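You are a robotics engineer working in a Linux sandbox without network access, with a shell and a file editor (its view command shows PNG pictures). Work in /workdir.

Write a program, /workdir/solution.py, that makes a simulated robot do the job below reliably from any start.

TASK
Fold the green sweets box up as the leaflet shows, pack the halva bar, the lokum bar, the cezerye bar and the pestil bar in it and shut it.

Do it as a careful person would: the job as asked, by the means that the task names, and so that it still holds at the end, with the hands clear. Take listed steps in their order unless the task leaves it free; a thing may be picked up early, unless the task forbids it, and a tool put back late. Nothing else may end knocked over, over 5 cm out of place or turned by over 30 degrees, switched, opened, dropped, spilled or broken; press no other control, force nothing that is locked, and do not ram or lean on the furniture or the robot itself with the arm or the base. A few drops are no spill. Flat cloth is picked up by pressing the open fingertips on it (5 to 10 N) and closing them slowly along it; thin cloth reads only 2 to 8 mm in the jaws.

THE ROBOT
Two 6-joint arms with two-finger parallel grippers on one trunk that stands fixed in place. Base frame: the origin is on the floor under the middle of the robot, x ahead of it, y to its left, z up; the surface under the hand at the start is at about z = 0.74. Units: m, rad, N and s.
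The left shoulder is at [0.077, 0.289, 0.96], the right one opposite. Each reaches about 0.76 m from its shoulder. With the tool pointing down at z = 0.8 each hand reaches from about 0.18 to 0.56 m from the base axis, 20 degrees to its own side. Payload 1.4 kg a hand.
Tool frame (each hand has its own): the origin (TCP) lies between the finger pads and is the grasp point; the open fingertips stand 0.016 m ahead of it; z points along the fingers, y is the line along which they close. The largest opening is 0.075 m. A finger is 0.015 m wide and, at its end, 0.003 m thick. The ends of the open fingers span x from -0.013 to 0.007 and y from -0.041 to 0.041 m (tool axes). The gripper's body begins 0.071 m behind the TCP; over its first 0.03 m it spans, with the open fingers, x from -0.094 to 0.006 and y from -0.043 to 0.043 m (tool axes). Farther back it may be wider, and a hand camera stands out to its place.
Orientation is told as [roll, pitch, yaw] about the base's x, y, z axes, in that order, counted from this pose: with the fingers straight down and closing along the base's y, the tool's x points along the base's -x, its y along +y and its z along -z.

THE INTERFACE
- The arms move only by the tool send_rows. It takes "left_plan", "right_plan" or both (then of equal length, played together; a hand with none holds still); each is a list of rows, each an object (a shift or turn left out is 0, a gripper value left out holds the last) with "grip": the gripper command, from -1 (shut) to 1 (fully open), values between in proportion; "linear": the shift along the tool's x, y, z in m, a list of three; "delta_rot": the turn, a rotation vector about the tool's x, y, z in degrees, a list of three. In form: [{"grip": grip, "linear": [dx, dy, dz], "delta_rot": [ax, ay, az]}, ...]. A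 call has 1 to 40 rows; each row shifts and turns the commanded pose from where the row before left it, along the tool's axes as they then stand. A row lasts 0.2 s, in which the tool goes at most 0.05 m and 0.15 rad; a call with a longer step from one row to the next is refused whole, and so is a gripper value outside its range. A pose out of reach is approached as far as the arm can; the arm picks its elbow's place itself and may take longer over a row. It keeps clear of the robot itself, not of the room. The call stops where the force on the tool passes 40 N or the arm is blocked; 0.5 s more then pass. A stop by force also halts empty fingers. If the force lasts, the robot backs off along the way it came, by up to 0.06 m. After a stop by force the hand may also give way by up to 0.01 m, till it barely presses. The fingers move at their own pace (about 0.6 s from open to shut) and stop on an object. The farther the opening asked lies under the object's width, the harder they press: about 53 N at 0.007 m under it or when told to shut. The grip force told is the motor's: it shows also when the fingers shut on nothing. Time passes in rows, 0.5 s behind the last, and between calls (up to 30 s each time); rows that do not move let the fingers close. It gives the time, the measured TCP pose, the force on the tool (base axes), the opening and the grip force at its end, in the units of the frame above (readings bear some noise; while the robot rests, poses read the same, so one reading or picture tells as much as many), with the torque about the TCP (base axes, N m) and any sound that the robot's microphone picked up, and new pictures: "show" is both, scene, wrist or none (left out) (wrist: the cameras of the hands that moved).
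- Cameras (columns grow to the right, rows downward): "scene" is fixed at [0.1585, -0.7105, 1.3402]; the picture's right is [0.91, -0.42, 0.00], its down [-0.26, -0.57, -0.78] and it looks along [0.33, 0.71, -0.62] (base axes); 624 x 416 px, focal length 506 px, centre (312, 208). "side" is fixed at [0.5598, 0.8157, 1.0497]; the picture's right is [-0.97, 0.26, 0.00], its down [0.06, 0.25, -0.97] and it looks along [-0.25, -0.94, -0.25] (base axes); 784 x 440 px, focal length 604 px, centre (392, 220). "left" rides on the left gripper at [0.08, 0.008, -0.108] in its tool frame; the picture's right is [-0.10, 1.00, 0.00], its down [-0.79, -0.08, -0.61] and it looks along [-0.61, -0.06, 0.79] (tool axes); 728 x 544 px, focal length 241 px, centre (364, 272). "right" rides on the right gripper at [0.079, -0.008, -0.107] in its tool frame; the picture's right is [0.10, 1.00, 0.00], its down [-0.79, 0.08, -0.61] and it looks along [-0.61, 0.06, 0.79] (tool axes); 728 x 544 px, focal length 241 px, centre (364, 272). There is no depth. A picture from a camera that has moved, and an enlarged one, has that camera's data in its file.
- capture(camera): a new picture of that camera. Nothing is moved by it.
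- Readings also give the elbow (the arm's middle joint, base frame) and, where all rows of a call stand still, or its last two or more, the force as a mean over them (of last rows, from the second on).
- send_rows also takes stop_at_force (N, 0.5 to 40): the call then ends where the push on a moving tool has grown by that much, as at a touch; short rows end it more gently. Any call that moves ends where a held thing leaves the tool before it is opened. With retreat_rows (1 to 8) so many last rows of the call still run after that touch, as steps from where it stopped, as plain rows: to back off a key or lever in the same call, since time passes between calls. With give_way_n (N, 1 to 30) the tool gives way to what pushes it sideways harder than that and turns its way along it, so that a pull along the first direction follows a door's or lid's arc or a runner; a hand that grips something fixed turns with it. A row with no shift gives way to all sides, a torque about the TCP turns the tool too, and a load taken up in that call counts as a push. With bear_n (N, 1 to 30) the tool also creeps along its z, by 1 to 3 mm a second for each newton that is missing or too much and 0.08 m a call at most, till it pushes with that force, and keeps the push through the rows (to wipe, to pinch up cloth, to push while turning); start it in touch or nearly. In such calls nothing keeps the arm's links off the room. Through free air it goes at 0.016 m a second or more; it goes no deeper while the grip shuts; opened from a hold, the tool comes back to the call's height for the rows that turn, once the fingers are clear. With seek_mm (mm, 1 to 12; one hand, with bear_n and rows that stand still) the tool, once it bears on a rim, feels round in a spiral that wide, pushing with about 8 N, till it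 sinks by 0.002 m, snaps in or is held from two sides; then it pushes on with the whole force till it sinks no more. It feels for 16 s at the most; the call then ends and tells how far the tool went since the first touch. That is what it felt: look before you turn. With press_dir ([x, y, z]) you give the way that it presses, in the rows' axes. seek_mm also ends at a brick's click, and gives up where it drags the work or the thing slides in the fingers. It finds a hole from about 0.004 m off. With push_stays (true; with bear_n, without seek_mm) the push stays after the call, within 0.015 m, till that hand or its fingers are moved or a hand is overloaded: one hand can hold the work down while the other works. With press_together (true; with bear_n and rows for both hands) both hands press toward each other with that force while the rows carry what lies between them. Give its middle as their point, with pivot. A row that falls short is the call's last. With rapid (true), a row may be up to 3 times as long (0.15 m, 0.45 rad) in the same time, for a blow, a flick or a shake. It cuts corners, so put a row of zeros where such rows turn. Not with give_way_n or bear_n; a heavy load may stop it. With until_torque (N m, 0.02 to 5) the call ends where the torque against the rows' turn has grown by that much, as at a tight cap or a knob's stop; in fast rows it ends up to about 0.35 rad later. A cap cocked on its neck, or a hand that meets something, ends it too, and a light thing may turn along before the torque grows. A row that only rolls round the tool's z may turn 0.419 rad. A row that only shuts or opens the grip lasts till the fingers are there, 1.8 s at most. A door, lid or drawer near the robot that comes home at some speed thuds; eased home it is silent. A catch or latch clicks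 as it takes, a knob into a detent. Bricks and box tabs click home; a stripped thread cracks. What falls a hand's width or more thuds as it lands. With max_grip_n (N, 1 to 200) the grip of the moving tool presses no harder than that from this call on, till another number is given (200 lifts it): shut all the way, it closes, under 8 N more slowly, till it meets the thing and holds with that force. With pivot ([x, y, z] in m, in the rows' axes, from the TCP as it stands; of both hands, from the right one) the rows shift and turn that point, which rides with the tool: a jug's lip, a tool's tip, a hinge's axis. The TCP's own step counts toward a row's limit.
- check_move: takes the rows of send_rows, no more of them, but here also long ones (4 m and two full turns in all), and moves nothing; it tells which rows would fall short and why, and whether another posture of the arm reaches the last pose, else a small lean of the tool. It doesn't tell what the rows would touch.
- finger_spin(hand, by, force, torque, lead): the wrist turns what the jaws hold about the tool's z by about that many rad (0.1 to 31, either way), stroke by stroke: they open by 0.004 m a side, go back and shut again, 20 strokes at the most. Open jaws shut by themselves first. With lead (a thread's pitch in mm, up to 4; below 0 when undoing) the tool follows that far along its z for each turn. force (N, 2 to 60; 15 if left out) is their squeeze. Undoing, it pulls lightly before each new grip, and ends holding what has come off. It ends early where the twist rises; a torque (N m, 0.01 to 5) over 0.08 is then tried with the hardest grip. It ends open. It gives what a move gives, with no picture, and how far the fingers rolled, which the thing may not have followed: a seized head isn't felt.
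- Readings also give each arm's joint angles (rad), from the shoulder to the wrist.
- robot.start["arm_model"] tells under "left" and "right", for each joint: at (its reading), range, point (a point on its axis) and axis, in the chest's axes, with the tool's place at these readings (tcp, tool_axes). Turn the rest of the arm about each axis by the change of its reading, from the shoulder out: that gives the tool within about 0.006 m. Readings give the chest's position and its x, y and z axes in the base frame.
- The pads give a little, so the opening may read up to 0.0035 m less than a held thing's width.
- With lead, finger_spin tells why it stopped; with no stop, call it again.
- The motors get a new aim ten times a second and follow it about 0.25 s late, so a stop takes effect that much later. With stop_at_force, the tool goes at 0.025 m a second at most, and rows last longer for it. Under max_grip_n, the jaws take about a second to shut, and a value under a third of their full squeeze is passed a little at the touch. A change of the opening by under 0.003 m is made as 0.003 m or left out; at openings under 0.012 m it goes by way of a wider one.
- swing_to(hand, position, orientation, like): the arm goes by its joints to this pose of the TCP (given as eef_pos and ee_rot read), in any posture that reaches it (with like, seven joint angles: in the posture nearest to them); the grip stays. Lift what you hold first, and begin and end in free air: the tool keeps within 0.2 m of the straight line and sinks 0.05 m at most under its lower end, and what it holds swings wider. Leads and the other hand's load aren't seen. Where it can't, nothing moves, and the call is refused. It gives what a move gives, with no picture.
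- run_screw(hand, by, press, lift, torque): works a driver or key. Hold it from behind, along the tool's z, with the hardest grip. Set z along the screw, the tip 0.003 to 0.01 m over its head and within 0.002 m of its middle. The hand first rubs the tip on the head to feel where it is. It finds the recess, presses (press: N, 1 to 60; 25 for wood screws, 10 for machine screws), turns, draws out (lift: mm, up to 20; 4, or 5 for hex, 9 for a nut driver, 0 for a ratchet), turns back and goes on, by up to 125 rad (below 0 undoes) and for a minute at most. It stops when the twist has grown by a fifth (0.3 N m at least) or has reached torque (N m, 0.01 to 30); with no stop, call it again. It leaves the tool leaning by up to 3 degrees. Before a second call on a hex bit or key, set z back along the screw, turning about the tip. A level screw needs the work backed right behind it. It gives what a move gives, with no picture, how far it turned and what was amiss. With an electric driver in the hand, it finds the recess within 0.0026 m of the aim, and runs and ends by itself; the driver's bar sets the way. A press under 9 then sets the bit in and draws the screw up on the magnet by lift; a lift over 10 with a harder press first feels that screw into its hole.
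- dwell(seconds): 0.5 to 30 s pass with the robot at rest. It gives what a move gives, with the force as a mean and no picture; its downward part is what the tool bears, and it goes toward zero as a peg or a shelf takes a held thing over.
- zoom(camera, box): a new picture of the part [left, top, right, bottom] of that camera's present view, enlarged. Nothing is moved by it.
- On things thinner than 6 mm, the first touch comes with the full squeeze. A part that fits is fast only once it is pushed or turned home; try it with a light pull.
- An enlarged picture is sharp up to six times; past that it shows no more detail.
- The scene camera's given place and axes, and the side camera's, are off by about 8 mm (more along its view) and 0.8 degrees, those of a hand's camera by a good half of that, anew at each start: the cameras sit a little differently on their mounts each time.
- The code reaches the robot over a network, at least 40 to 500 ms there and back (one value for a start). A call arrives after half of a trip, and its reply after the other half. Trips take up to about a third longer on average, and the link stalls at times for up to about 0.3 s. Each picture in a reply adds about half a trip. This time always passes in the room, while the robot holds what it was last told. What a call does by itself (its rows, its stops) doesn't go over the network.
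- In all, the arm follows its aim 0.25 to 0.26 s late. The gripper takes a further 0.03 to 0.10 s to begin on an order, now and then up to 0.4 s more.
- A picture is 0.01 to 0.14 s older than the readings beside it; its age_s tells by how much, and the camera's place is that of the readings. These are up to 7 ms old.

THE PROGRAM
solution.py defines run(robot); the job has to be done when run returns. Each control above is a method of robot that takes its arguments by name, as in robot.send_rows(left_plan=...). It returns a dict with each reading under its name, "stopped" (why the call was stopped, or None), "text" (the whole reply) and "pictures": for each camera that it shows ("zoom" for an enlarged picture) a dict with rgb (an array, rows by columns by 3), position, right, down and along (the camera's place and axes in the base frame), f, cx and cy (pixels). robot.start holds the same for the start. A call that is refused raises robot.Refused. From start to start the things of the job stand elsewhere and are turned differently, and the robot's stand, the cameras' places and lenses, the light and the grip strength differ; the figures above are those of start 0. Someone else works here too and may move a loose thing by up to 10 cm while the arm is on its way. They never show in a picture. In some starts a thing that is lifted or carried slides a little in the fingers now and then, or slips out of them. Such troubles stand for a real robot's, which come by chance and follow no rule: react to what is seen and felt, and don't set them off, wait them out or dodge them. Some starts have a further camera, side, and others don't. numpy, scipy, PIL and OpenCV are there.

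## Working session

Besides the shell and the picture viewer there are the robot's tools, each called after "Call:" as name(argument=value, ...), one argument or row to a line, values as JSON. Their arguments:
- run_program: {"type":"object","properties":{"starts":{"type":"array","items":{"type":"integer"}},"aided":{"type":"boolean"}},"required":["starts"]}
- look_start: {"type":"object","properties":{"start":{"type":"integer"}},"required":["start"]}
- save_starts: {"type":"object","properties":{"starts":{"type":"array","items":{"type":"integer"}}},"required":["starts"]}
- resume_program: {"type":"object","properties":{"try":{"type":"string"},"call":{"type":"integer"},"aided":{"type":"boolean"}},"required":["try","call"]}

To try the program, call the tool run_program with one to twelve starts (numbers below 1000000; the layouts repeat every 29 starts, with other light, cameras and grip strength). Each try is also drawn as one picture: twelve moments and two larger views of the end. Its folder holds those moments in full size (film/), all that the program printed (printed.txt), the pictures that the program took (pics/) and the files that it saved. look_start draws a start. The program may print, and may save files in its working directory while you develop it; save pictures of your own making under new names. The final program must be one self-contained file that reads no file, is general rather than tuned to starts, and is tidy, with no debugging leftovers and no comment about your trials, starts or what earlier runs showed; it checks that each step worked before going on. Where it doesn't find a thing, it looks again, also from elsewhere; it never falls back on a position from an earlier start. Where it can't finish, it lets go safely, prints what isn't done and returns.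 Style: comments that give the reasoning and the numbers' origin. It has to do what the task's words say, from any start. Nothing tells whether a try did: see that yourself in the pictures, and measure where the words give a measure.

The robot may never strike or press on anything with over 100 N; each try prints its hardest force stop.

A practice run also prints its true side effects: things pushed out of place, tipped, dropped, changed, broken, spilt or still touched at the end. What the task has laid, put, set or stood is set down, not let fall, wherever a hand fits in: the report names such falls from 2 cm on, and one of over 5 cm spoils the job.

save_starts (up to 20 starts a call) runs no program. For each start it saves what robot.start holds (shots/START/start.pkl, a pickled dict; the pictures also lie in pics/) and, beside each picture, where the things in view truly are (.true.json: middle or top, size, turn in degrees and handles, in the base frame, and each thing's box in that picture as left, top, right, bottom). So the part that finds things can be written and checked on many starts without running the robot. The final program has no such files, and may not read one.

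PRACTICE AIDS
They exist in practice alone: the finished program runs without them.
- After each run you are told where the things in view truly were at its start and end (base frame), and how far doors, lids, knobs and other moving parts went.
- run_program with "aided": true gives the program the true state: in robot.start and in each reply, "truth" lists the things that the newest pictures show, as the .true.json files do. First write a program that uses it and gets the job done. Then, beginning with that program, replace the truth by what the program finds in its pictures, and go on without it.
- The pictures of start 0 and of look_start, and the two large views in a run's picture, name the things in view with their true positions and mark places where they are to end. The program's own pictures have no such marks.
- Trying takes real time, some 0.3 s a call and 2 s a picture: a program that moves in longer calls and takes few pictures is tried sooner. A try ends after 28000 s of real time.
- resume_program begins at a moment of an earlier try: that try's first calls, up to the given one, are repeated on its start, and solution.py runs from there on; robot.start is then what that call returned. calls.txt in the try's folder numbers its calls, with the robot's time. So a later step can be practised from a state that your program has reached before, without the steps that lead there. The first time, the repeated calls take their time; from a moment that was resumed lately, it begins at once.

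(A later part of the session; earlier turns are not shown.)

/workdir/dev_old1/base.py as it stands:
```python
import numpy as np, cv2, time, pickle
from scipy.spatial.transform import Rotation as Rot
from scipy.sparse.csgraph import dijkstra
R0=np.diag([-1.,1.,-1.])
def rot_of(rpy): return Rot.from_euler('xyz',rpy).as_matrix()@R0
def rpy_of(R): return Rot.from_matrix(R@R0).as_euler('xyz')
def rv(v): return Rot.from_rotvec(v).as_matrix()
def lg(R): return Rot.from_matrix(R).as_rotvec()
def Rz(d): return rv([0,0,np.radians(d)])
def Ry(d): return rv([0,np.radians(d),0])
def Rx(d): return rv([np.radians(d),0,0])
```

```bash
cd /workdir/dev; cat base.py model.py kin.py
```

```text
import numpy as np, cv2, time, pickle, itertools
from scipy.spatial.transform import Rotation as Rot
from scipy.sparse.csgraph import dijkstra
R0=np.diag([-1.,1.,-1.])
def rot_of(rpy): return Rot.from_euler('xyz',rpy).as_matrix()@R0
def rpy_of(R): return Rot.from_matrix(R@R0).as_euler('xyz')
def rv(v): return Rot.from_rotvec(v).as_matrix()
def lg(R): return Rot.from_matrix(R).as_rotvec()
def Rz(d): return rv([0,0,np.radians(d)])
def Ry(d): return rv([0,np.radians(d),0])
def Rx(d): return rv([np.radians(d),0,0])
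def apply(R, v): return (R @ np.asarray(v)[..., None])[..., 0]
# ---------------------------------------------------------------- the blank
CARD = 0.003
def _mirror(half):
    return half + [(-x, y) for x, y in reversed(half)]
def _panels():
    P = {}
    def add(name, parent, pivot, axis, outline):
        P[name] = dict(parent=parent, pivot=np.array([*pivot, 0.]) / 1000, axis=np.array([*axis, 0.]),
                       outline=np.array(outline, float) / 1000)
    add('base', None, (0, 0), (1, 0), _mirror([(96.5, -66.6), (96.5, -63.1), (96.5, 63.1), (96.5, 66.6)]))
    add('front', 'base', (0, -66.6), (-1, 0), _mirror([(96.5, -66.6), (98, -73), (98, -111.5), (93.5, -111.5)]))
    add('top', 'front', (0, -111.5), (-1, 0), _mirror([(93.5, -111.5), (93.5, -118.3)]))
    add('inner', 'top', (0, -118.3), (-1, 0), _mirror([(93.5, -118.3), (90, -159.9), (70.7, -159.9), (68, -162.9), (38, -162.9), (35.2, -159.9)]))
    add('back', 'base', (0, 66.6), (1, 0), _mirror([(96.5, 66.6), (96.5, 111.5), (92.5, 111.5)]))
    add('lid', 'back', (0, 111.5), (1, 0), _mirror([(92.5, 111.5), (92.5, 118.4), (92.5, 227.4), (92.5, 234.5), (87.3, 234.5)]))
    add('flap', 'lid', (0, 234.5), (1, 0), _mirror([(87.3, 234.5), (75.5, 271)]))
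    for tag, s in (('+', 1), ('-', -1)):
        def side(points):
            return [(s * x, y) for x, y in points]
        add('side' + tag, 'base', (s * 96.5, 0), (0, -s), side([(96.5, -63.1), (100.5, -63.1), (139.2, -63.1), (141.5, -63.1), (141.5, 63.1), (139.2, 63.1), (100.5, 63.1), (96.5, 63.1)]))
        add('fear' + tag, 'side' + tag, (0, -63.1), (-1, 0), side([(100.5, -63.1), (139.2, -63.1), (139.2, -100.8), (129.2, -120.6), (100.5, -120.6)]))
        add('bear' + tag, 'side' + tag, (0, 63.1), (1, 0), side([(100.5, 63.1), (139.2, 63.1), (139.2, 95.3), (129.7, 114.6), (100.5, 114.6)]))
        add('wing' + tag, 'lid', (s * 91.8, 0), (0, -s), side([(92.5, 118.4), (99.5, 119.6), (106, 123.5), (114.7, 132.8), (121.6, 143), (129.1, 158), (129.1, 213), (92.5, 227.4)]))
    return P
PANELS = _panels()
NAMES = list(PANELS)
HINGES = NAMES[1:]
SLOTS = [np.array([(s * 35, -57.3), (s * 72, -57.3), (s * 72, -62.6), (s * 35, -62.6)]) / 1000 for s in (1, -1)]

def _edges(step=0.005):
    """Sample points on the outlines: panel, place, tangent, outward normal, cut (True) or crease."""
    rows = []
    rings = [(i, PANELS[n]['outline'], 1) for i, n in enumerate(NAMES)] + [(0, s, -1) for s in SLOTS]
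    keys = [set() for _ in NAMES]
    for i, ring, _ in rings:
        for a, b in zip(ring, np.roll(ring, -1, 0)):
            keys[i].add(frozenset((tuple(a), tuple(b))))
    for i, ring, sense in rings:
        nxt = np.roll(ring, -1, 0)
        sense *= np.sign(np.sum(ring[:, 0] * nxt[:, 1] - ring[:, 1] * nxt[:, 0]))
        for a, b in zip(ring, nxt):
            length = np.linalg.norm(b - a)
            if length < 0.0055:
                continue
            t = (b - a) / length
            other = [j for j in range(len(NAMES)) if j != i and frozenset((tuple(a), tuple(b))) in keys[j]]
            n = max(1, int(length / step))
            for u in (np.arange(n) + 0.5) / n:
                rows.append((i, *(a + u * (b - a)), *t, sense * t[1], -sense * t[0], other[0] if other else -1))
    rows = np.array(rows)
    z = np.zeros((len(rows), 1))
    return rows[:, 0].astype(int), np.c_[rows[:, 1:3], z], np.c_[rows[:, 3:5], z], np.c_[rows[:, 5:7], z], rows[:, 7].astype(int)
E_PANEL, E_POINT, E_TAN, E_OUT, E_OTHER = _edges()

def _label_map():
    lab = np.full((1000, 640), -1, np.int16)
    for i, n in enumerate(NAMES):
        cv2.fillPoly(lab, [np.round((PANELS[n]['outline'] + [0.16, 0.2]) * 2000 * 16).astype(np.int32)], i, shift=4)
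    for s in SLOTS:
        cv2.fillPoly(lab, [np.round((s + [0.16, 0.2]) * 2000 * 16).astype(np.int32)], -1, shift=4)
    return lab
LABELS = _label_map()

def axis_turn(axis, angle):
    x, y, z = axis
    K = np.array([[0, -z, y], [z, 0, -x], [-y, x, 0]])
    return np.eye(3) + np.sin(angle) * K + (1 - np.cos(angle)) * K @ K

class Box:
    """Pose of the floor panel (its mid-plane) and the 14 crease angles in degrees."""
    def __init__(self, pos, R, angles=None):
        self.pos, self.R = np.array(pos, float), np.array(R, float)
        self.ang = dict.fromkeys(HINGES, 0.0)
        self.ang.update(angles or {})
    def copy(self, **angles):
        return Box(self.pos, self.R, {**self.ang, **angles})
    def with_(self, angles):
        return Box(self.pos, self.R, {**self.ang, **angles})
    @property
    def yaw(self):
        return np.degrees(np.arctan2(self.R[1, 0], self.R[0, 0]))
    def frames(self):
        Rs, ts = [self.R], [self.pos]
        for n in HINGES:
            p = PANELS[n]
            j = NAMES.index(p['parent'])
            Q = axis_turn(p['axis'], np.radians(self.ang[n]))
            Rs.append(Rs[j] @ Q)
            ts.append(ts[j] + Rs[j] @ (p['pivot'] - Q @ p['pivot']))
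        return np.array(Rs), np.array(ts)
    def at(self, x, y, z=0.0, panel='base'):
        """Base-frame place of a point given in mm in the flat blank's axes, riding on a panel."""
        Rs, ts = self.frames()
        i = NAMES.index(panel)
        return ts[i] + Rs[i] @ (np.array([x, y, z]) / 1000)
    def local(self, P):
        return (np.asarray(P) - self.pos) @ self.R * 1000

def first_hit(frames, eye, rays):
    """For rays from eye: the parameter and the panel of the nearest hit (inf and -1 for none)."""
    best, who = np.full(len(rays), np.inf), np.full(len(rays), -1)
    for i, (R, t) in enumerate(zip(*frames)):
        o, d = (eye - t) @ R, rays @ R
        with np.errstate(divide='ignore', invalid='ignore'):
            s = np.nan_to_num(-o[2] / d[:, 2], nan=-1, posinf=-1, neginf=-1)
        ij = np.clip((o[:2] + s[:, None] * d[:, :2] + [0.16, 0.2]) * 2000 + 0.5, 0, [639, 999]).astype(int)
        hit = (LABELS[ij[:, 1], ij[:, 0]] == i) & (s > 0) & (s < best)
        best[hit], who[hit] = s[hit], i
    return best, who

class View:
    """A picture with its camera; R's columns are the camera's right, down and along."""
    def __init__(self, pic):
        self.rgb = np.asarray(pic['rgb'])
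        self.pos = np.array(pic['position'], float)
        self.R = Rot.from_matrix(np.array([pic['right'], pic['down'], pic['along']], float).T).as_matrix()
        self.f, self.c = float(pic['f']), np.array([pic['cx'], pic['cy']], float) - 0.5
        self.size = np.array(self.rgb.shape[1::-1])
        self._feat, self.balls = None, (np.zeros((0, 3)), np.zeros(0))
    def hidden(self, P):
        """Whether an arm is in the way of each point."""
        c, r = self.balls[0] - self.pos, self.balls[1] + 0.003
        far = np.linalg.norm(c, axis=1) > r + 0.03
        c, r, d = c[far], r[far], np.linalg.norm(P - self.pos, axis=1, keepdims=True)
        along = (P - self.pos) / d @ c.T
        return np.any((along > 0) & (along < d) & (np.sum(c * c, 1) - along ** 2 < r * r), 1)
    def project(self, P):
        q = (np.asarray(P) - self.pos) @ self.R
        return self.c + self.f * q[..., :2] / np.maximum(q[..., 2:], 1e-3), q[..., 2]
    def rays(self, uv):
        uv = np.asarray(uv, float)
        return np.concatenate([(uv - self.c) / self.f, np.ones(uv.shape[:-1] + (1,))], -1) @ self.R.T
    def on_plane(self, uv, z):
        d = self.rays(uv)
        return self.pos + d * ((z - self.pos[2]) / d[..., 2:])
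    @property
    def feat(self):
        """Per pixel: greenness (card about 0.25, wood under -0.05, grey 0) and log brightness."""
        if self._feat is None:
            im = cv2.GaussianBlur(self.rgb.astype(np.float32), (0, 0), 0.7)
            r, g, b = im[..., 0], im[..., 1], im[..., 2]
            green = np.minimum(g - r, 2 * (g - b) + 0.15 * g) / (g + r + 12)
            self._feat = np.dstack([green, np.log(g + 6)])
        return self._feat
    def sample(self, uv):
        uv = uv.astype(np.float32)
        return cv2.remap(self.feat, uv[..., 0], uv[..., 1], cv2.INTER_LINEAR, borderMode=cv2.BORDER_REPLICATE)

def visible_edges(box, view):
    """Outline samples that the view can see, each on the card's face that looks at the camera."""
    Rs, ts = frames = box.frames()
    R, t = Rs[E_PANEL], ts[E_PANEL]
    mid = t + np.einsum('nij,nj->ni', R, E_POINT)
    ray = mid - view.pos
    dist = np.linalg.norm(ray, axis=1)
    facing = -np.einsum('ni,ni->n', R[:, :, 2], ray) / dist
    flat = E_POINT + np.sign(facing)[:, None] * [0, 0, CARD / 2]
    P = t + np.einsum('nij,nj->ni', R, flat)
    uv, depth = view.project(P)
    tan = view.project(P + 0.001 * np.einsum('nij,nj->ni', R, E_TAN))[0] - uv
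    out = view.project(P + 0.001 * np.einsum('nij,nj->ni', R, E_OUT))[0] - uv
    normal = np.c_[tan[:, 1], -tan[:, 0]] / (np.linalg.norm(tan, axis=1, keepdims=True) + 1e-9)
    normal *= np.sign(np.sum(normal * out, 1))[:, None]
    ok = (depth > 0.03) & (np.abs(facing) > 0.1) & np.all((uv > 3) & (uv < view.size - 4), 1)
    # A crease counts only where it is a silhouette: its two panels show opposite faces.
    Ro = Rs[E_OTHER]
    ok &= (E_OTHER < 0) | (np.sign(facing) != np.sign(-np.einsum('ni,ni->n', Ro[:, :, 2], ray)))
    inside = t + np.einsum('nij,nj->ni', R, flat - 0.0015 * E_OUT)
    s, who = first_hit(frames, view.pos, inside - view.pos)
    ok &= ((s > 0.995) | (who == E_PANEL)) & ~view.hidden(P)
    px_per_m = view.f / np.maximum(depth, 0.03)
    behind = first_hit(frames, view.pos, view.rays(uv + normal * (0.0022 * px_per_m)[:, None]))[1]
    # Where the cut side of the card shows, it is a brown line even against green.
    cut_shows = (E_OTHER < 0) * np.maximum(0, -np.einsum('nij,nj,ni->n', R, E_OUT, ray) / dist) * CARD * px_per_m
    k = np.flatnonzero(ok)
    return dict(k=k, flat=flat[k], uv=uv[k], normal=normal[k], scale=px_per_m[k], behind=behind[k], cut=cut_shows[k])

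def find_edges(view, e, reach):
    """Along each sample's normal, the nearest clear end of the green face within reach (m)."""
    n = len(e['k'])
    if n == 0:
        return np.zeros(0), np.zeros(0)
    half = np.maximum(reach * e['scale'], 3.0)
    N = int(np.clip(half.max(), 6, 60))
    step = np.maximum(half / N, 0.5)
    s = np.arange(-N - 3, N + 4)[None] * step[:, None]
    uv = e['uv'][:, None] + s[..., None] * e['normal'][:, None]
    tan = np.c_[-e['normal'][:, 1], e['normal'][:, 0]][:, None] * np.maximum(1, 0.0007 * e['scale'])[:, None, None]
    F = (view.sample(uv) + view.sample(uv + tan) + view.sample(uv - tan)) / 3
    g, lum = F[..., 0], F[..., 1]
    inner, outer = (g[:, 1:-5] + g[:, :-6]) / 2, np.minimum(g[:, 5:-1], g[:, 6:])
    drop = (g[:, 1:-5] + g[:, 2:-4] - g[:, 4:-2] - g[:, 5:-1]) / 2
    shade = np.abs(lum[:, 1:-5] + lum[:, 2:-4] - lum[:, 4:-2] - lum[:, 5:-1]) / 2
    on_green = ((e['behind'] >= 0) & (e['cut'] < 1.0))[:, None]
    score = np.where(on_green, np.maximum(drop, 0.4 * shade * (outer > 0.1)), drop) * (inner > 0.1)
    s = s[:, 3:-3]
    score *= (np.abs(s) <= half[:, None]) & np.all((uv > 0) & (uv < view.size - 1), 2)[:, 3:-3]
    peak = np.zeros_like(score, bool)
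    peak[:, 1:-1] = (score[:, 1:-1] >= score[:, :-2]) & (score[:, 1:-1] > score[:, 2:]) & (score[:, 1:-1] > 0.04)
    j = np.clip(np.argmax(peak * np.minimum(score, 0.15) * (1.2 - np.abs(s) / half[:, None]), 1), 1, score.shape[1] - 2)
    i = np.arange(n)
    a, b, c = score[i, j - 1], score[i, j], score[i, j + 1]
    offset = s[i, j] + step * np.clip(0.5 * (a - c) / np.minimum(a - 2 * b + c, -1e-6), -0.5, 0.5)
    return offset, peak[i, j] * np.minimum(1, b / 0.12)

# ---------------------------------------------------------------- arm kinematics
JOINTS = [0, 1, 3, 4, 5, 6]
class Chain:
    """The six turning joints of one arm, from robot.start['arm_model']."""
    def __init__(self, start, hand):
        m = start['arm_model'][hand]
        chest = np.array(start['chest position'], float)
        self.q0 = np.array(m['at'])[JOINTS]
        self.lo, self.hi = np.array(m['range'])[JOINTS].T
        self.point = np.array(m['point'])[JOINTS] + chest
        self.axis = np.array(m['axis'])[JOINTS]
        self.axis /= np.linalg.norm(self.axis, axis=1, keepdims=True)
        self.tcp = np.array(m['tcp']) + chest
        self.R = Rot.from_matrix(np.array(m['tool_axes']).T).as_matrix()
        # With all joints at zero the arm stands upright, which gives the link lengths.
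        p, R, points, axes = self.links(np.zeros(6))
        wrist = np.array([points[5, 0], points[4, 1], points[4, 2]])
        self.side = np.sign(axes[0, 2])
        self.foot, self.shoulder, self.wrist = points[0], points[1], (wrist - p) @ R
        fore = points[3] - points[2]
        self.lengths = points[2, 2] - points[1, 2], np.hypot(fore[0], fore[2]), wrist[2] - points[3, 2]
        self.crook = np.arctan2(fore[0], fore[2])
    def links(self, q):
        """The tool's place and axes, and a point on each joint's axis and that axis, for (arrays of) joint angles."""
        R, t, points, axes = np.tile(np.eye(3), q.shape[:-1] + (1, 1)), np.zeros(q.shape[:-1] + (3,)), [], []
        for j, (p, a) in enumerate(zip(self.point, self.axis)):
            points.append(R @ p + t)
            axes.append(R @ a)
            Q = axis_turn(a, (q - self.q0)[..., j, None, None])
            R, t = R @ Q, t + apply(R, p - Q @ p)
        return R @ self.tcp + t, R @ self.R, np.stack(points, -2), np.stack(axes, -2)
    def fk(self, q):
        return self.links(q)[:2]
    def jac(self, q):
        p, R, points, axes = self.links(q)
        return p, R, np.concatenate([np.cross(axes, p[..., None, :] - points), axes], -1).swapaxes(-1, -2)
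    def loaded(self, q, push):
        """The command at which the soft joints, standing at q, exert a force and torque."""
        return q + apply(self.jac(q)[2].swapaxes(-1, -2), push) / STIFF
    def ik(self, p, R):
        """Joint angles for (arrays of) poses in closed form, the room to the nearest joint limit or
        to a stretched elbow (rad, below 0: out of reach), and elbow, wrist hinge and wrist."""
        upper, fore, hand = self.lengths
        wrist = p + R @ self.wrist
        d = wrist - self.foot
        yaw = np.arctan2(d[..., 1], d[..., 0])
        out = np.stack([np.cos(yaw), np.sin(yaw), 0 * yaw], -1)
        across, up = np.cross(UP, out), 0 * out + UP
        def dot(a, b):
            return np.sum(a * b, -1)
        def ray(angle):
            return np.sin(angle)[..., None] * out + np.cos(angle)[..., None] * up
        x, y, z = R[..., 0], R[..., 1], R[..., 2]
        pitch = np.arctan2(dot(z, out), z[..., 2]) % (2 * np.pi)
        q5 = np.arccos(np.clip(self.side * dot(z, across), -1, 1))
        q6 = np.arctan2(-self.side * dot(y, ray(pitch + np.pi / 2)), dot(x, ray(pitch + np.pi / 2)))
        hinge = wrist - hand * ray(pitch)
        shoulder = self.foot * [1, 1, 0] + (self.shoulder[0] - self.foot[0]) * out + self.shoulder[2] * up
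        a, b = dot(hinge - shoulder, out), (hinge - shoulder)[..., 2]
        cos = (a * a + b * b - upper ** 2 - fore ** 2) / (2 * upper * fore)
        bend = np.arccos(np.clip(cos, -1, 1))
        q2 = np.arctan2(a, b) - np.arctan2(fore * np.sin(bend), upper + fore * np.cos(bend))
        q3 = bend - self.crook
        q = np.stack([self.side * yaw, q2, q3, pitch - q2 - q3, q5, q6], -1)
        room = np.minimum(np.minimum(q - self.lo, self.hi - q).min(-1), np.minimum(bend - 0.35, 4 * (0.94 - cos) + 0.1))
        room = np.minimum(room, np.sin(q5) - 0.35)
        return q, room, np.stack([shoulder + upper * ray(q2), hinge, wrist, wrist - 0.07 * ray(pitch + np.pi / 2), shoulder], -2)
UP = np.array([0.0, 0.0, 1.0])
STIFF = np.array([80., 80., 80., 10., 10., 10.])

# ---------------------------------------------------------------- shapes for keeping clear
def _finger_balls():
    """Balls (x, y from the pad, z, radius; mm) that fill one finger, a triangular plate."""
    balls = []
    for z, x0, x1, r in ((14.6, -4, 4.8, 1.4), (11, -7.5, 4.8, 1.7), (6, -11.5, 4.8, 2.2), (0, -16, 4.5, 2.8), (-8, -22, 4.5, 3.6),
                         (-17, -29, 4.5, 4.5), (-28, -38, 4, 6), (-41, -50, 2, 9), (-58, -80, -1, 14)):
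        for x in np.linspace(x0, x1, int((x1 - x0) / (1.6 * r + 4)) + 2):
            balls.append((x, r + 0.05 * (16 - z), z, r))
    return balls + [(x, 26, -66, 10) for x in (-84, -60, -36, -14, 2)]
FINGER = np.array(_finger_balls()) / 1000
PALM = np.array([(x, y, -88, 19) for x in (-80, -56, -32, -8) for y in (-30, 0, 30)]
                + [(-44, 0, z, 32) for z in (-110, -135, -160, -185)] + [(-82, 0, -112, 20)]
                + [(x, 0, -126, 8) for x in (0, 20, 40, 60)] + [(90, 0, -120, 21)]) / 1000

def hand_balls(opening):
    f = FINGER + [0, opening / 2, 0, 0]
    return np.r_[f, f * [1, -1, 1, 1], PALM]

def arm_balls(p, R, joints, opening):
    """Centres (poses x balls x 3) and radii of the hand, the wrist and the forearm."""
    b = hand_balls(opening)
    elbow, hinge, wrist, motor, shoulder = joints.transpose(1, 0, 2)
    arm = np.stack([wrist, (wrist + motor) / 2, motor, (motor + hinge) / 2] + [hinge + u * (elbow - hinge) for u in (0, 0.2, 0.4, 0.6, 0.8, 1)]
                   + [elbow + u * (shoulder - elbow) for u in (0.2, 0.4, 0.6)], 1)
    return np.concatenate([p[:, None] + b[:, :3] @ R.transpose(0, 2, 1), arm], 1), np.r_[b[:, 3], [0.04] * ARM_BALLS]

def block_gap(centres, radii, block):
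    """Distance of each ball from a block given by its middle, axes and half sizes."""
    middle, R, half = block
    d = np.abs((centres - middle) @ R) - half
    return np.linalg.norm(np.maximum(d, 0), axis=-1) + np.minimum(d.max(-1), 0) - radii

def ball_gap(a, ra, b, rb):
    """Least distance between two sets of balls, for each pose."""
    d2 = np.sum(a * a, -1)[:, :, None] + np.sum(b * b, -1)[:, None] - 2 * a @ b.transpose(0, 2, 1)
    return (np.sqrt(np.maximum(d2, 0)) - ra[:, None] - rb).min((1, 2))
def block(middle, half, R=np.eye(3)):
    return np.array(middle, float), R, np.array(half, float)
TRUNK = {'plate': block((0, 0, 0.835), (0.155, 0.45, 0.048)), 'column': block((0, 0, 0.4), (0.137, 0.16, 0.4)), 'post': block((0, 0, 1.2), (0.04, 0.04, 0.35)),
         'left': block((0.07, 0.3, 0.94), (0.06, 0.06, 0.07)), 'right': block((0.07, -0.3, 0.94), (0.06, 0.06, 0.07))}
ARM_BALLS = 13
```

```bash
cd /workdir/dev; cat core.py plan.py
```

```text
# ---------------------------------------------------------------- hands
HANDS = ('left', 'right')
TABLE = 0.74
TIP = np.array([0.0, 0.0, 0.016])
PEAK = np.array([0.006, 0.0, 0.0155])
OPEN = 0.075

def carried(pose, before, after):
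    """Poses that have moved with the box."""
    Q = after.R @ before.R.T
    return after.pos + (pose[0] - before.pos) @ Q.T, Q @ pose[1]

class Key:
    """One step of a hand, for one variant or an array of them: the true pose, the jaws' opening, the state of the
    box then, and the force and torque that the hand exerts. `loads` lists (force, tool point at which it acts)."""
    def __init__(self, p, R, opening=0.0, box=None, loads=(), ask=None):
        self.p, self.R, self.opening, self.box = p, R, opening, box
        self.ask = opening if ask is None else ask
        self.cost = 0.0
        self.into = None          # the way into a panel that resists with an unknown force
        self.push = np.zeros(p.shape[:-1] + (6,))
        for force, point in loads:
            self.push[..., :3] += force
            self.push[..., 3:] += np.cross(apply(R, point), force)
    def one(self):
        key = Key(self.p[0], self.R[0], self.opening, self.box, ask=self.ask)
        key.push, key.into = self.push[0], self.into
        return key
    def plus(self, force):
        key = Key(self.p, self.R, self.opening, self.box, [(force, TIP)], self.ask)
        key.push += self.push
        return key
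    def carried(self, before, after):
        """The same step when the box is at another place."""
        key = Key(*carried((self.p, self.R), before, after), self.opening, after.with_(self.box.ang), ask=self.ask)
        key.push = (self.push.reshape(-1, 3) @ before.R @ after.R.T).reshape(self.push.shape)
        return key
    def off(self, shift, opening=None, box=None):
        """The same pose, shifted and without load."""
        return Key(self.p + shift, self.R, self.opening if opening is None else opening, box or self.box)

class Hand:
    def __init__(self, start, name):
        self.name, self.chain = name, Chain(start, name)
        self.q = self.chain.q0.copy()
        self.slack = np.zeros(6)      # side of the gear play that each joint rests on, -1 to 1
        self.read(start)
        self.cmd = self.q.copy()      # joint angles of the commanded pose
        self.sense = np.zeros(6)      # side of the friction band that the command is on
        self.band = np.array([[-6, -25, -26, -14, -10, -11], [6, 25, 10, 17, 10, 11]]) / 1000
        self.aim = self.q.copy()      # joint angles wanted at the end of the last move
        self.push = np.zeros(6)       # force and torque about the TCP that it is to exert
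        self.opening = OPEN
        self.holds = None             # the panel that it presses on the table
        self.err = np.zeros(24)
    def read(self, r):
        self.stands_at(np.array(r[self.name + '_eef_pos'], float), rot_of(r[self.name + '_ee_rot']), np.array(r[self.name + '_joint angles'], float)[JOINTS])
        self.force = np.array(r[self.name + '_ft_force'], float)
        self.width = float(r[self.name + '_grip_width'])
    def stands_at(self, p_read, R_read, q):
        """The pose is told more finely than the joint angles, so these are fitted to it."""
        self.p_read, self.R_read = p_read, R_read
        p, R, J = self.chain.jac(q)
        q = q + np.linalg.solve(J.T @ J + 1e-5 * np.eye(6), J.T @ np.r_[p_read - p, lg(R_read @ R.T)])
        self.travel = np.abs(q - self.q)
        self.slack = np.clip(self.slack + (q - self.q) / 0.012, -1, 1)
        self.q = q
    def true(self, q=None, err=None, slack=None):
        q = self.q if q is None else q
        e = self.err if err is None else err
        slack = self.slack if slack is None else slack
        p, R = self.chain.fk(q + e[:6] + e[6:12] * slack)
        return p + e[12:15] + R @ e[18:21], rv(e[15:18]) @ R
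    def camera(self, err=None):
        e = self.err if err is None else err
        p, R = self.true(err=e)
        Q = rv(e[21:24])
        return p + R @ (PEAK + Q @ (self.eye[0] - PEAK)), R @ Q @ self.eye[1]
    def key(self, q=None):
        s = Key(*self.true(q), self.width, ask=self.opening)
        s.push = self.push
        return s
    def tip(self, point=TIP):
        p, R = self.true()
        return p + R @ point
    def solve(self, p, R, slack):
        """Joint readings at which the hand truly has this pose."""
        e = self.err
        shift = e[:6] + e[6:12] * slack
        q, room, _ = self.chain.ik(p - e[12:15] - R @ e[18:21], rv(-e[15:18]) @ R)
        return q - shift, room
    def command(self, q, sense, push):
        lo, hi = self.band
        q = self.chain.loaded(q, push) if np.any(push) else q
        return np.clip(q + (lo + hi) / 2 + sense * (hi - lo) / 2, self.chain.lo + 0.01, self.chain.hi - 0.01)
    def told(self, p, R, push):
        """Roughly the pose that is commanded when the hand truly has this one."""
        return self.chain.fk(self.command(self.solve(p, R, 0)[0], 0, push))
    def learn(self, before):
        """A move against next to no force shows how far each joint trails its command."""
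        miss = self.aim - self.q
        for j in np.flatnonzero((np.abs(self.sense) == 1) & (((self.q - before) * self.sense > 0.004) | (miss * self.sense > 0))):
            self.band[int(self.sense[j] > 0), j] += 0.5 * np.clip(miss[j], -0.012, 0.012)
        middle, half = np.clip(self.band.mean(0), -0.04, 0.04), np.clip((self.band[1] - self.band[0]) / 2, 0.002, 0.05)
        self.band = np.array([middle - half, middle + half])
    def follow(self, poses, pushes):
        """Commands that lead the hand through true poses, each a friction band ahead of the joints."""
        out, slack = [], self.slack.copy()
        if not np.any(self.push):
            self.aim = self.q
        for i, (p, R) in enumerate(poses):
            q, room = self.solve(p, R, slack)
            if room < 0:
                note('out of reach', self.name, np.round(p, 3), round(room, 3))
            slack = np.clip(slack + (q - self.aim) / 0.012, -1, 1)
            self.sense = np.clip(self.sense + (q - self.aim) / 0.002, -1, 1)
            self.aim = q
            self.push = np.array(pushes[i], float)
            out.append(self.command(q, self.sense, self.push))
        return out
    def rows(self, commands):
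        out = []
        for q in commands:
            (p0, Ra), (p1, Rb) = self.chain.fk(self.cmd), self.chain.fk(q)
            w = lg(Ra.T @ Rb)
            n = int(max(np.linalg.norm(p1 - p0) / 0.049, np.linalg.norm(w) / 0.148)) + 1
            for i in range(n):
                out.append({'linear': ((Ra @ rv(w * i / n)).T @ (p1 - p0) / n).tolist(), 'delta_rot': np.degrees(w / n).tolist()})
            self.cmd = q
        return out

def between(a, b, point=TIP, step=0.02, turn=6.0, least=1):
    """Poses from a (left out) to b that move the given tool point along a straight line."""
    (pa, Ra), (pb, Rb) = a, b
    ta, tb, w = pa + Ra @ point, pb + Rb @ point, lg(Rb @ Ra.T)
    n = max(least, int(max(np.linalg.norm(tb - ta) / step, np.degrees(np.linalg.norm(w)) / turn)) + 1)
    out = []
    for u in np.arange(1, n + 1) / n:
        R = rv(u * w) @ Ra
        out.append((ta + u * (tb - ta) - R @ point, R))
    return out

def pose_at(P, R, point=TIP):
    return np.asarray(P, float) - R @ point, R

class World:
    """The robot and one Kalman filter over the box, both arms' errors and the fixed cameras' errors."""
    NB = 4 + len(HINGES)
    def __init__(self, robot):
        self.robot, self.last = robot, robot.start
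        self.hands = {h: Hand(robot.start, h) for h in HANDS}
        self.fixed = {c: View(p) for c, p in robot.start['pictures'].items() if c not in HANDS}
        self.cam_err = {c: np.zeros(6) for c in self.fixed}
        sd = [0.05, 0.05, 0.002, 0.3] + [0.002] * len(HINGES)
        self.slot = {}
        for h, hand in self.hands.items():
            v = View(robot.start['pictures'][h])
            hand.eye = hand.mount = (v.pos - hand.p_read) @ hand.R_read, hand.R_read.T @ v.R
            self.slot[h] = slice(len(sd), len(sd) + 24)
            sd += [0.015, 0.015, 0.02, 0.035, 0.035, 0.035] + [0.004, 0.003, 0.003, 0.008, 0.008, 0.012] + LOCAL_SD + [0.004] * 3 + [0.007] * 3
        for c in self.fixed:
            self.slot[c] = slice(len(sd), len(sd) + 6)
            sd += [0.01] * 3 + [0.012] * 3
        self.P = np.diag(np.square(sd))
        self.box, self.things = None, {}
    def took(self, r):
        self.last = r
        for h, hand in self.hands.items():
            hand.read(r)
            keep = np.exp(-np.linalg.norm(hand.travel) / 0.6)
            k = np.arange(12, 18) + self.slot[h].start
            hand.err[12:18] *= keep
            self.P[k] *= keep
            self.P[:, k] *= keep
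            self.P[k, k] += (1 - keep ** 2) * np.square(LOCAL_SD)
        return r
    def play(self, commands, opening=None, rest=2, **options):
        plans = {h: self.hands[h].rows(c) for h, c in commands.items()}
        for h, w in (opening or {}).items():
            w = np.atleast_1d(w)
            self.hands[h].opening = w[-1]
            plans[h] = plans.get(h) or [{} for _ in w]
            for i, width in enumerate(w):
                plans[h][i * len(plans[h]) // len(w)]['grip'] = float(np.clip(2 * width / OPEN - 1, -1, 1))
        n = max(map(len, plans.values())) + rest
        for i in range(0, n, 40):
            part = {h + '_plan': [dict(row) for row in (p + [{'linear': [0, 0, 0]}] * n)[i:min(n, i + 40)]] for h, p in plans.items()}
            r = self.took(self.robot.send_rows(**part, **options))
            if any(w in r['text'] for w in ('click','thud','crack')): note('SOUND',[l for l in r['text'].split('\n') if any(w in l for w in ('click','thud','crack'))],[k for k in r if 'sound' in k])
            if r['stopped'] or 'out of reach' in r['text']:
                note('STOP', r['stopped'], [l for l in r['text'].split('\n') if 'reach' in l])
                for h in plans:
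                    hand = self.hands[h]
                    hand.cmd, hand.aim, hand.push = hand.q.copy(), hand.q.copy(), np.zeros(6)
                return False
        return True
    def shift_state(self, dx):
        b = self.box
        self.box = Box(b.pos + dx[:3], axis_turn((0, 0, 1), dx[3]) @ b.R, {n: b.ang[n] + np.degrees(d) for n, d in zip(HINGES, dx[4:])})
        for h, hand in self.hands.items():
            hand.err += dx[self.slot[h]]
        for c in self.fixed:
            self.cam_err[c] += dx[self.slot[c]]
    def loosen(self, shift=0.0, turn=0.0, **angles):
        for k, s in ((0, shift), (1, shift), (3, np.radians(turn))):
            self.P[k, k] += s * s
    def unsure(self, name, angle, sd):
        k = 4 + HINGES.index(name)
        self.P[k], self.P[:, k] = 0, 0
        self.P[k, k] = np.radians(sd) ** 2
        self.box.ang[name] = angle
    def place_view(self, camera, pic):
        """The view at its corrected place, and how that place depends on the filter's state."""
        v = View(pic)
        H = np.zeros((6, len(self.P)))
        if camera in self.hands:
            hand = self.hands[camera]
            R = v.R @ hand.mount[1].T
            hand.stands_at(v.pos - R @ hand.mount[0], R, hand.q)
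            v.pos, v.R = hand.camera()
            for j in range(24):
                p, R = hand.camera(hand.err + 1e-5 * np.eye(24)[j])
                H[:, self.slot[camera].start + j] = np.r_[p - v.pos, lg(R @ v.R.T)] / 1e-5
            v.noise = [0.0003] * 3 + [0.002] * 3
        else:
            e = self.cam_err[camera]
            v.pos, v.R = self.fixed[camera].pos + e[:3], rv(e[3:]) @ self.fixed[camera].R
            H[:, self.slot[camera]] = np.eye(6)
            v.noise = [0.0003] * 3 + [0.0002] * 3
        v.H, v.camera = H, camera
        balls = [shape_of(self, h) for h in HANDS]
        v.balls = np.concatenate([b[0][0] for b in balls]), np.concatenate([b[2] for b in balls])
        return v
    def update(self, views, reaches=(0.012, 0.006, 0.003, 0.002, 0.0015)):
        H = np.vstack([np.eye(self.NB, len(self.P))] + [v.H for v in views])
        S = H @ self.P @ H.T + np.diag(np.square([1e-5] * self.NB + sum((v.noise for v in views), [])))
        z, S_after, info = fit(self.box, views, S, reaches)
        K = self.P @ H.T @ np.linalg.inv(S)
        self.shift_state(K @ z)
        self.P -= K @ (S - S_after) @ K.T
        self.P = (self.P + self.P.T) / 2
        return info
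LOCAL_SD = [0.0015] * 3 + [0.006] * 3

def fit(box, views, prior, reaches):
    """The step of the box's pose, its creases and each camera's pose that makes the outlines match."""
    nb = World.NB
    x = np.zeros(len(prior))
    stiffness = np.linalg.inv(prior)
    first = [(v.pos.copy(), v.R.copy()) for v in views]
    def place(x):
        for i, (v, (p, R)) in enumerate(zip(views, first)):
            d = x[nb + 6 * i:nb + 6 * i + 6]
            v.pos, v.R = p + d[:3], rv(d[3:]) @ R
        return Box(box.pos + x[:3], axis_turn((0, 0, 1), x[3]) @ box.R, {n: box.ang[n] + np.degrees(d) for n, d in zip(HINGES, x[4:])})
    for reach in reaches:
        b = place(x)
        Rs, ts = b.frames()
        rs, Js, ws, noises, panels, seen = [], [], [], [], [], []
        for i, v in enumerate(views):
            e = visible_edges(b, v)
            off, w = find_edges(v, e, reach)
            m = w > 0
            k, scale = E_PANEL[e['k'][m]], e['scale'][m]
            P = ts[k] + np.einsum('nij,nj->ni', Rs[k], e['flat'][m])
            q, n = (P - v.pos) @ v.R, e['normal'][m]
            g = np.c_[n, -np.sum(n * q[:, :2], 1) / q[:, 2]] @ v.R.T    # metres across the edge per metre of the point
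            J = np.zeros((len(P), len(x)))
            J[:, :3], J[:, 3] = g, np.cross(P - b.pos, g)[:, 2]
            for j, name in enumerate(HINGES):
                R, t = Rs[j + 1], ts[j + 1]
                J[:, 4 + j] = RIDES[j + 1, k] * (np.cross(P - t - R @ PANELS[name]['pivot'], g) @ (R @ PANELS[name]['axis']))
            J[:, nb + 6 * i:nb + 6 * i + 6] = -np.c_[g, np.cross(P - v.pos, g)]
            rs.append(-off[m] / scale), Js.append(J), ws.append(w[m]), noises.append(np.hypot(0.0005, 0.7 / scale))
            panels.append(k), seen.append(E_PANEL[e['k']])
        r, J, weight, noise, panel, seen = map(np.concatenate, (rs, Js, ws, noises, panels, seen))
        dx = np.zeros(len(x))
        for width in (reach, reach / 2, reach / 4, reach / 4):
            c = np.maximum(width, noise)
            w = 0.5 * weight / (1 + ((r + J @ dx) / c) ** 2) ** 2 / c ** 2
            A = J.T @ (J * w[:, None]) + stiffness
            dx = -np.linalg.solve(A, J.T @ (w * r) + stiffness @ x)
        x += dx
    place(x)
    good = np.abs(r + J @ dx) < 1.5 * noise
    info = {n: (int(np.sum(good & (panel == i))), int(np.sum(seen == i))) for i, n in enumerate(NAMES)}
    info['all'] = int(good.sum()), len(seen)
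    return x, np.linalg.inv(A), info

def _rides():
    M = np.eye(len(NAMES))
    for i, n in enumerate(NAMES[1:], 1):
        M[:, i] += M[:, NAMES.index(PANELS[n]['parent'])]
    return M
RIDES = _rides()   # RIDES[a, b] is 1 where panel b moves with crease a
# ---------------------------------------------------------------- choosing poses and ways
class Trouble(Exception):
    """A step that can't be done as planned."""

def other(h):
    return HANDS[h == 'left']

def panel_blocks(box):
    """A thin block for each panel that stands off the table."""
    out = {}
    for name, R, t in zip(NAMES, *box.frames()):
        ring = PANELS[name]['outline']
        lo, hi = ring.min(0), ring.max(0)
        if (ring @ R[2, :2] + t[2]).max() > box.pos[2] + 0.003:
            out[name] = t + R[:, :2] @ (lo + hi) / 2, R, np.r_[(hi - lo) / 2, CARD / 2]
    return out

def shape_of(W, h, keys=None):
    """The balls of an arm at these keys, or as it stands: true centres, commanded centres and radii."""
    hand, true, told = W.hands[h], [], []
    for s in keys or [hand.key()]:
        p, R = map(np.array, zip((s.p, s.R), hand.told(s.p, s.R, s.push) if keys else hand.chain.fk(hand.cmd)))
        c, r = arm_balls(p, R, hand.chain.ik(p, R)[2], s.opening)
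        true.append(c[0]), told.append(c[1])
    return np.array(true), np.array(told), r
NOBODY = [], [], None

def eased(x):
    return np.minimum(x, 1 + 0.1 * (np.minimum(x, 4) - 1))

DEPTH = np.r_[TIP[2] - hand_balls(0)[:, 2], [1] * ARM_BALLS]     # of each ball behind the fingertips
MARGIN = np.clip(0.003 + 0.1 * DEPTH, 0, 0.012)                  # grows from the tips, whose place is known best
SOME = (DEPTH > 0.06) | (np.arange(len(DEPTH)) % 3 == 0)

def clearance(c, r, blocks, touching=(), table=True):
    """For each pose, the least gap of its balls from the table and the blocks, in margins."""
    depth = DEPTH[:len(r)]
    gap = np.where((depth > 0.02) & table, c[..., 2] - r - TABLE - CARD, 1)
    low, high = c.min((0, 1)) - 0.09, c.max((0, 1)) + 0.09
    for name, b in blocks.items():
        size = np.abs(b[1]) @ b[2]
        if np.all(b[0] + size > low) and np.all(b[0] - size < high):
            gap = np.minimum(gap, np.where(depth > 0.045 if name in touching else True, block_gap(c, r, b), 1))
    return eased((gap / MARGIN[:len(r)]).min(1))

def ease(W, h, p, R, opening, box=None, mate=None, touching=(), floor=-1.0, push=0.0):
    """How well each pose suits: 1 and more is roomy, under 0 it is out of reach or meets something.
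    The fingers may meet the panels and things named in `touching`; poses under `floor` aren't worked out further."""
    hand = W.hands[h]
    mate = shape_of(W, other(h)) if mate is None else mate
    trunk = {name: b for name, b in TRUNK.items() if name != h}
    score = np.full(len(p), 2.0)
    # The true pose must clear the room; the commanded one, which the robot checks itself, must clear the robot.
    for told in (0, 1):
        k = np.flatnonzero(score > floor)
        pk, Rk = hand.told(p[k], R[k], np.broadcast_to(push, (len(p), 6))[k]) if told else (p[k], R[k])
        _, room, joints = hand.chain.ik(pk, Rk)
        score[k] = np.minimum(score[k], eased((room + 0.02) / 0.05 if told else (room - 0.03) / 0.2))
        m = score[k] > floor
        if not m.any():
            break
        k, (c, r) = k[m], arm_balls(pk[m], Rk[m], joints[m], opening)
        if told:
            score[k] = np.minimum(score[k], clearance(c, r + 0.004, trunk, table=False))
        else:
            score[k] = np.minimum(score[k], clearance(c, r, {**trunk, **W.things, **panel_blocks(box or W.box)}, touching))
        for one in mate[told]:
            m = score[k] > floor
            if m.any():
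                gap = ball_gap(c[m][:, SOME], r[SOME], one[None, SOME], mate[2][SOME])
                score[k[m]] = np.minimum(score[k[m]], eased((gap - 0.005 * told) / 0.012))
    return score

JOINT_REACH = np.array([1, 1, 1, 0.7, 0.6, 0.35])   # how far a joint's turn moves the hand, roughly
def dense(qs, step=0.025):
    out = [qs[0][None]]
    for a, b in zip(qs, qs[1:]):
        n = int(np.max(np.abs(b - a) * JOINT_REACH) / step) + 1
        out.append(a + (b - a) * np.arange(1, n + 1)[:, None] / n)
    return np.concatenate(out)

def find_way(W, h, goal, opening, mate=None):
    """Joint waypoints from where the hand is to a pose, or None: the shortest clear way over a lazily checked roadmap."""
    hand = W.hands[h]
    chain, start = hand.chain, hand.true(hand.aim)
    ends = np.array([chain.ik(*start)[0], chain.ik(*goal)[0]])
    def worth(qs):
        return ease(W, h, *chain.fk(qs), opening, mate=mate)
    at_ends = worth(ends)
    def clear(qs):
        # Near its two ends the way need not be better than they are.
        away = np.abs((qs[:, None] - ends) * JOINT_REACH).max(2)
        return worth(qs) >= np.minimum(0.9, (at_ends - 0.25 + 6 * away).min(1))
    if at_ends[1] < -0.5:
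        return None
    if clear(dense(ends)).all():
        return ends
    rng = np.random.default_rng(0)
    nodes = [ends]
    for p, R in (start, goal):
        back = rng.uniform(0.01, 0.14, (50, 1)) * (rng.uniform(0, 1, (50, 1)) * (UP + R[:, 2]) - R[:, 2] + rng.normal(0, 0.25, (50, 3)))
        nodes.append(chain.ik(p + back, np.tile(R, (50, 1, 1)))[0])
    u = rng.uniform(0, 1, (200, 1))
    nodes.append(u * ends[0] + (1 - u) * ends[1] + rng.normal(0, 1, (200, 6)) * [0.35, 0.3, 0.3, 0.25, 0.25, 0.4] + [-0.15, -0.2, 0, 0, 0, 0])
    nodes = np.concatenate(nodes)
    nodes = np.r_[ends, nodes[2:][clear(nodes[2:]) & np.all((nodes[2:] > chain.lo) & (nodes[2:] < chain.hi), 1)]]
    # Long hops are dear, as they are less likely to be clear.
    length = np.linalg.norm((nodes[:, None] - nodes) * JOINT_REACH, axis=2) ** 1.3 + 0.05
    checked = set()
    for _ in range(150):
        dist, before = dijkstra(length, indices=0, return_predecessors=True)
        if np.isinf(dist[1]):
            break
        way = [1]
        while way[-1]:
            way.append(before[way[-1]])
        for a, b in zip(way, way[1:]):
            if (a, b) not in checked:
                if not clear(dense(nodes[[a, b]])).all():
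                    length[a, b] = length[b, a] = 0
                    break
                checked.add((a, b))
        else:
            return nodes[way[::-1]]
    return None

def follow_way(W, h, way, opening):
    hand = W.hands[h]
    qs = dense(way, 0.08)[1:]
    before = hand.q.copy()
    if abs(opening - hand.opening) > 0.002:
        W.play({}, {h: opening})
    if not W.play({h: hand.follow(list(zip(*hand.chain.fk(qs))), np.zeros((len(qs), 6)))}, rest=3):
        raise Trouble('the way was blocked')
    hand.learn(before)

def travel(W, h, goal, opening):
    """Go to a pose through free air; the other hand makes room if it must."""
    let_go(W, h)
    way = find_way(W, h, goal, opening)
    if way is None:
        park(W, other(h))
        way = find_way(W, h, goal, opening)
    if way is None:
        raise Trouble('no clear way')
    follow_way(W, h, way, opening)

def move(W, h, keys, step=0.008, chunk=3, **options):
    """Straight lines through the keys. Where the hand has no load it goes a few rows at a time, making up for its lag."""
    hand = W.hands[h]
    a, rows = hand.key(hand.aim), []
    for b in keys:
        part = between((a.p, a.R), (b.p, b.R), step=step, least=int(abs(b.ask - a.ask) / 0.02) + 1)
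        for j, pose in enumerate(part):
            u = (j + 1) / len(part)
            rows.append((pose, a.push + u * (b.push - a.push), a.ask + u * (b.ask - a.ask) if b.ask and a.ask else b.ask))
        a = b
    while rows:
        free = not np.any(rows[0][1])
        n = next((i for i, row in enumerate(rows) if np.any(row[1]) == free or free and i == chunk), len(rows))
        (poses, pushes, widths), rows, before = zip(*rows[:n]), rows[n:], hand.q
        learns = free and not np.any(hand.push)
        if not W.play({h: hand.follow(poses, pushes)}, {h: widths}, rest=1, **options):
            return False
        if learns:
            hand.learn(before)
    return True

def drive(W, h, keys, most=8.0, **options):
    """Go through keys that push a panel, adding as much force as it takes to keep up with them."""
    hand, extra = W.hands[h], 0.01 * UP
    for key in keys:
        hand.aim = hand.q
        if not (trace if TRACE[0] else move)(W, h, [key.plus(extra)], **options):
            return False
        extra = extra + 130 * (key.p + key.R @ TIP - hand.tip())     # the arm gives about 1 mm to 0.25 N
        extra *= min(1, most / np.linalg.norm(extra))
    return True

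def settle(W, h, key, within=0.0015):
    """Repeat a key until the fingertips are there."""
    for _ in range(3):
        if np.linalg.norm(W.hands[h].tip() - key.p - key.R @ TIP) < within:
            break
        move(W, h, [key])

def let_go(W, h):
    """Take a pressing hand off the card: straight up, or it drags the box along."""
    hand = W.hands[h]
    if hand.holds:
        p, R = hand.true(hand.aim)
        hand.holds = None
        move(W, h, [Key(p + d, R, hand.opening) for d in (0.002 * UP, 0.008 * UP, 0.012 * UP - 0.015 * R[:, 2])])
        W.loosen(0.002, 1)

def leaning(lean, toward, spin):
    """Tool axes with the hand leaning by `lean` toward the bearing `toward`, camera first at bearing `spin` (degrees)."""
    lean, toward, spin = np.broadcast_arrays(*map(np.radians, (lean, toward, spin)))
    axis = np.stack([-np.sin(toward), np.cos(toward), 0 * toward], -1)
    return rv(axis * lean[..., None]) @ rv((spin - np.pi)[..., None] * UP) @ R0

def grid(*ranges):
    return [g.ravel() for g in np.meshgrid(*ranges, indexing='ij')]

def lowest_corner(R, opening=0.0):
    """The point of the fingertips that meets a level surface first."""
    down = -R[..., 2, :]
    return np.stack([0.0005 + 0.0055 * np.clip(down[..., 0] * 10, -1, 1), (opening / 2 + 0.0023) * np.clip(down[..., 1] * 10, -1, 1), 0 * down[..., 0] + TIP[2]], -1)

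def park(W, h):
    let_go(W, h)
    s = 1 if h == 'left' else -1
    for x, y, z in ((0.30, 0.30, 0.93), (0.28, 0.38, 0.97), (0.32, 0.24, 1.0)):
        way = find_way(W, h, (np.array([x, s * y, z]), leaning(15, 180 - s * 20, 180 - s * 20)), W.hands[h].opening)
        if way is not None:
            return follow_way(W, h, way, W.hands[h].opening)
    raise Trouble('no way back')
```

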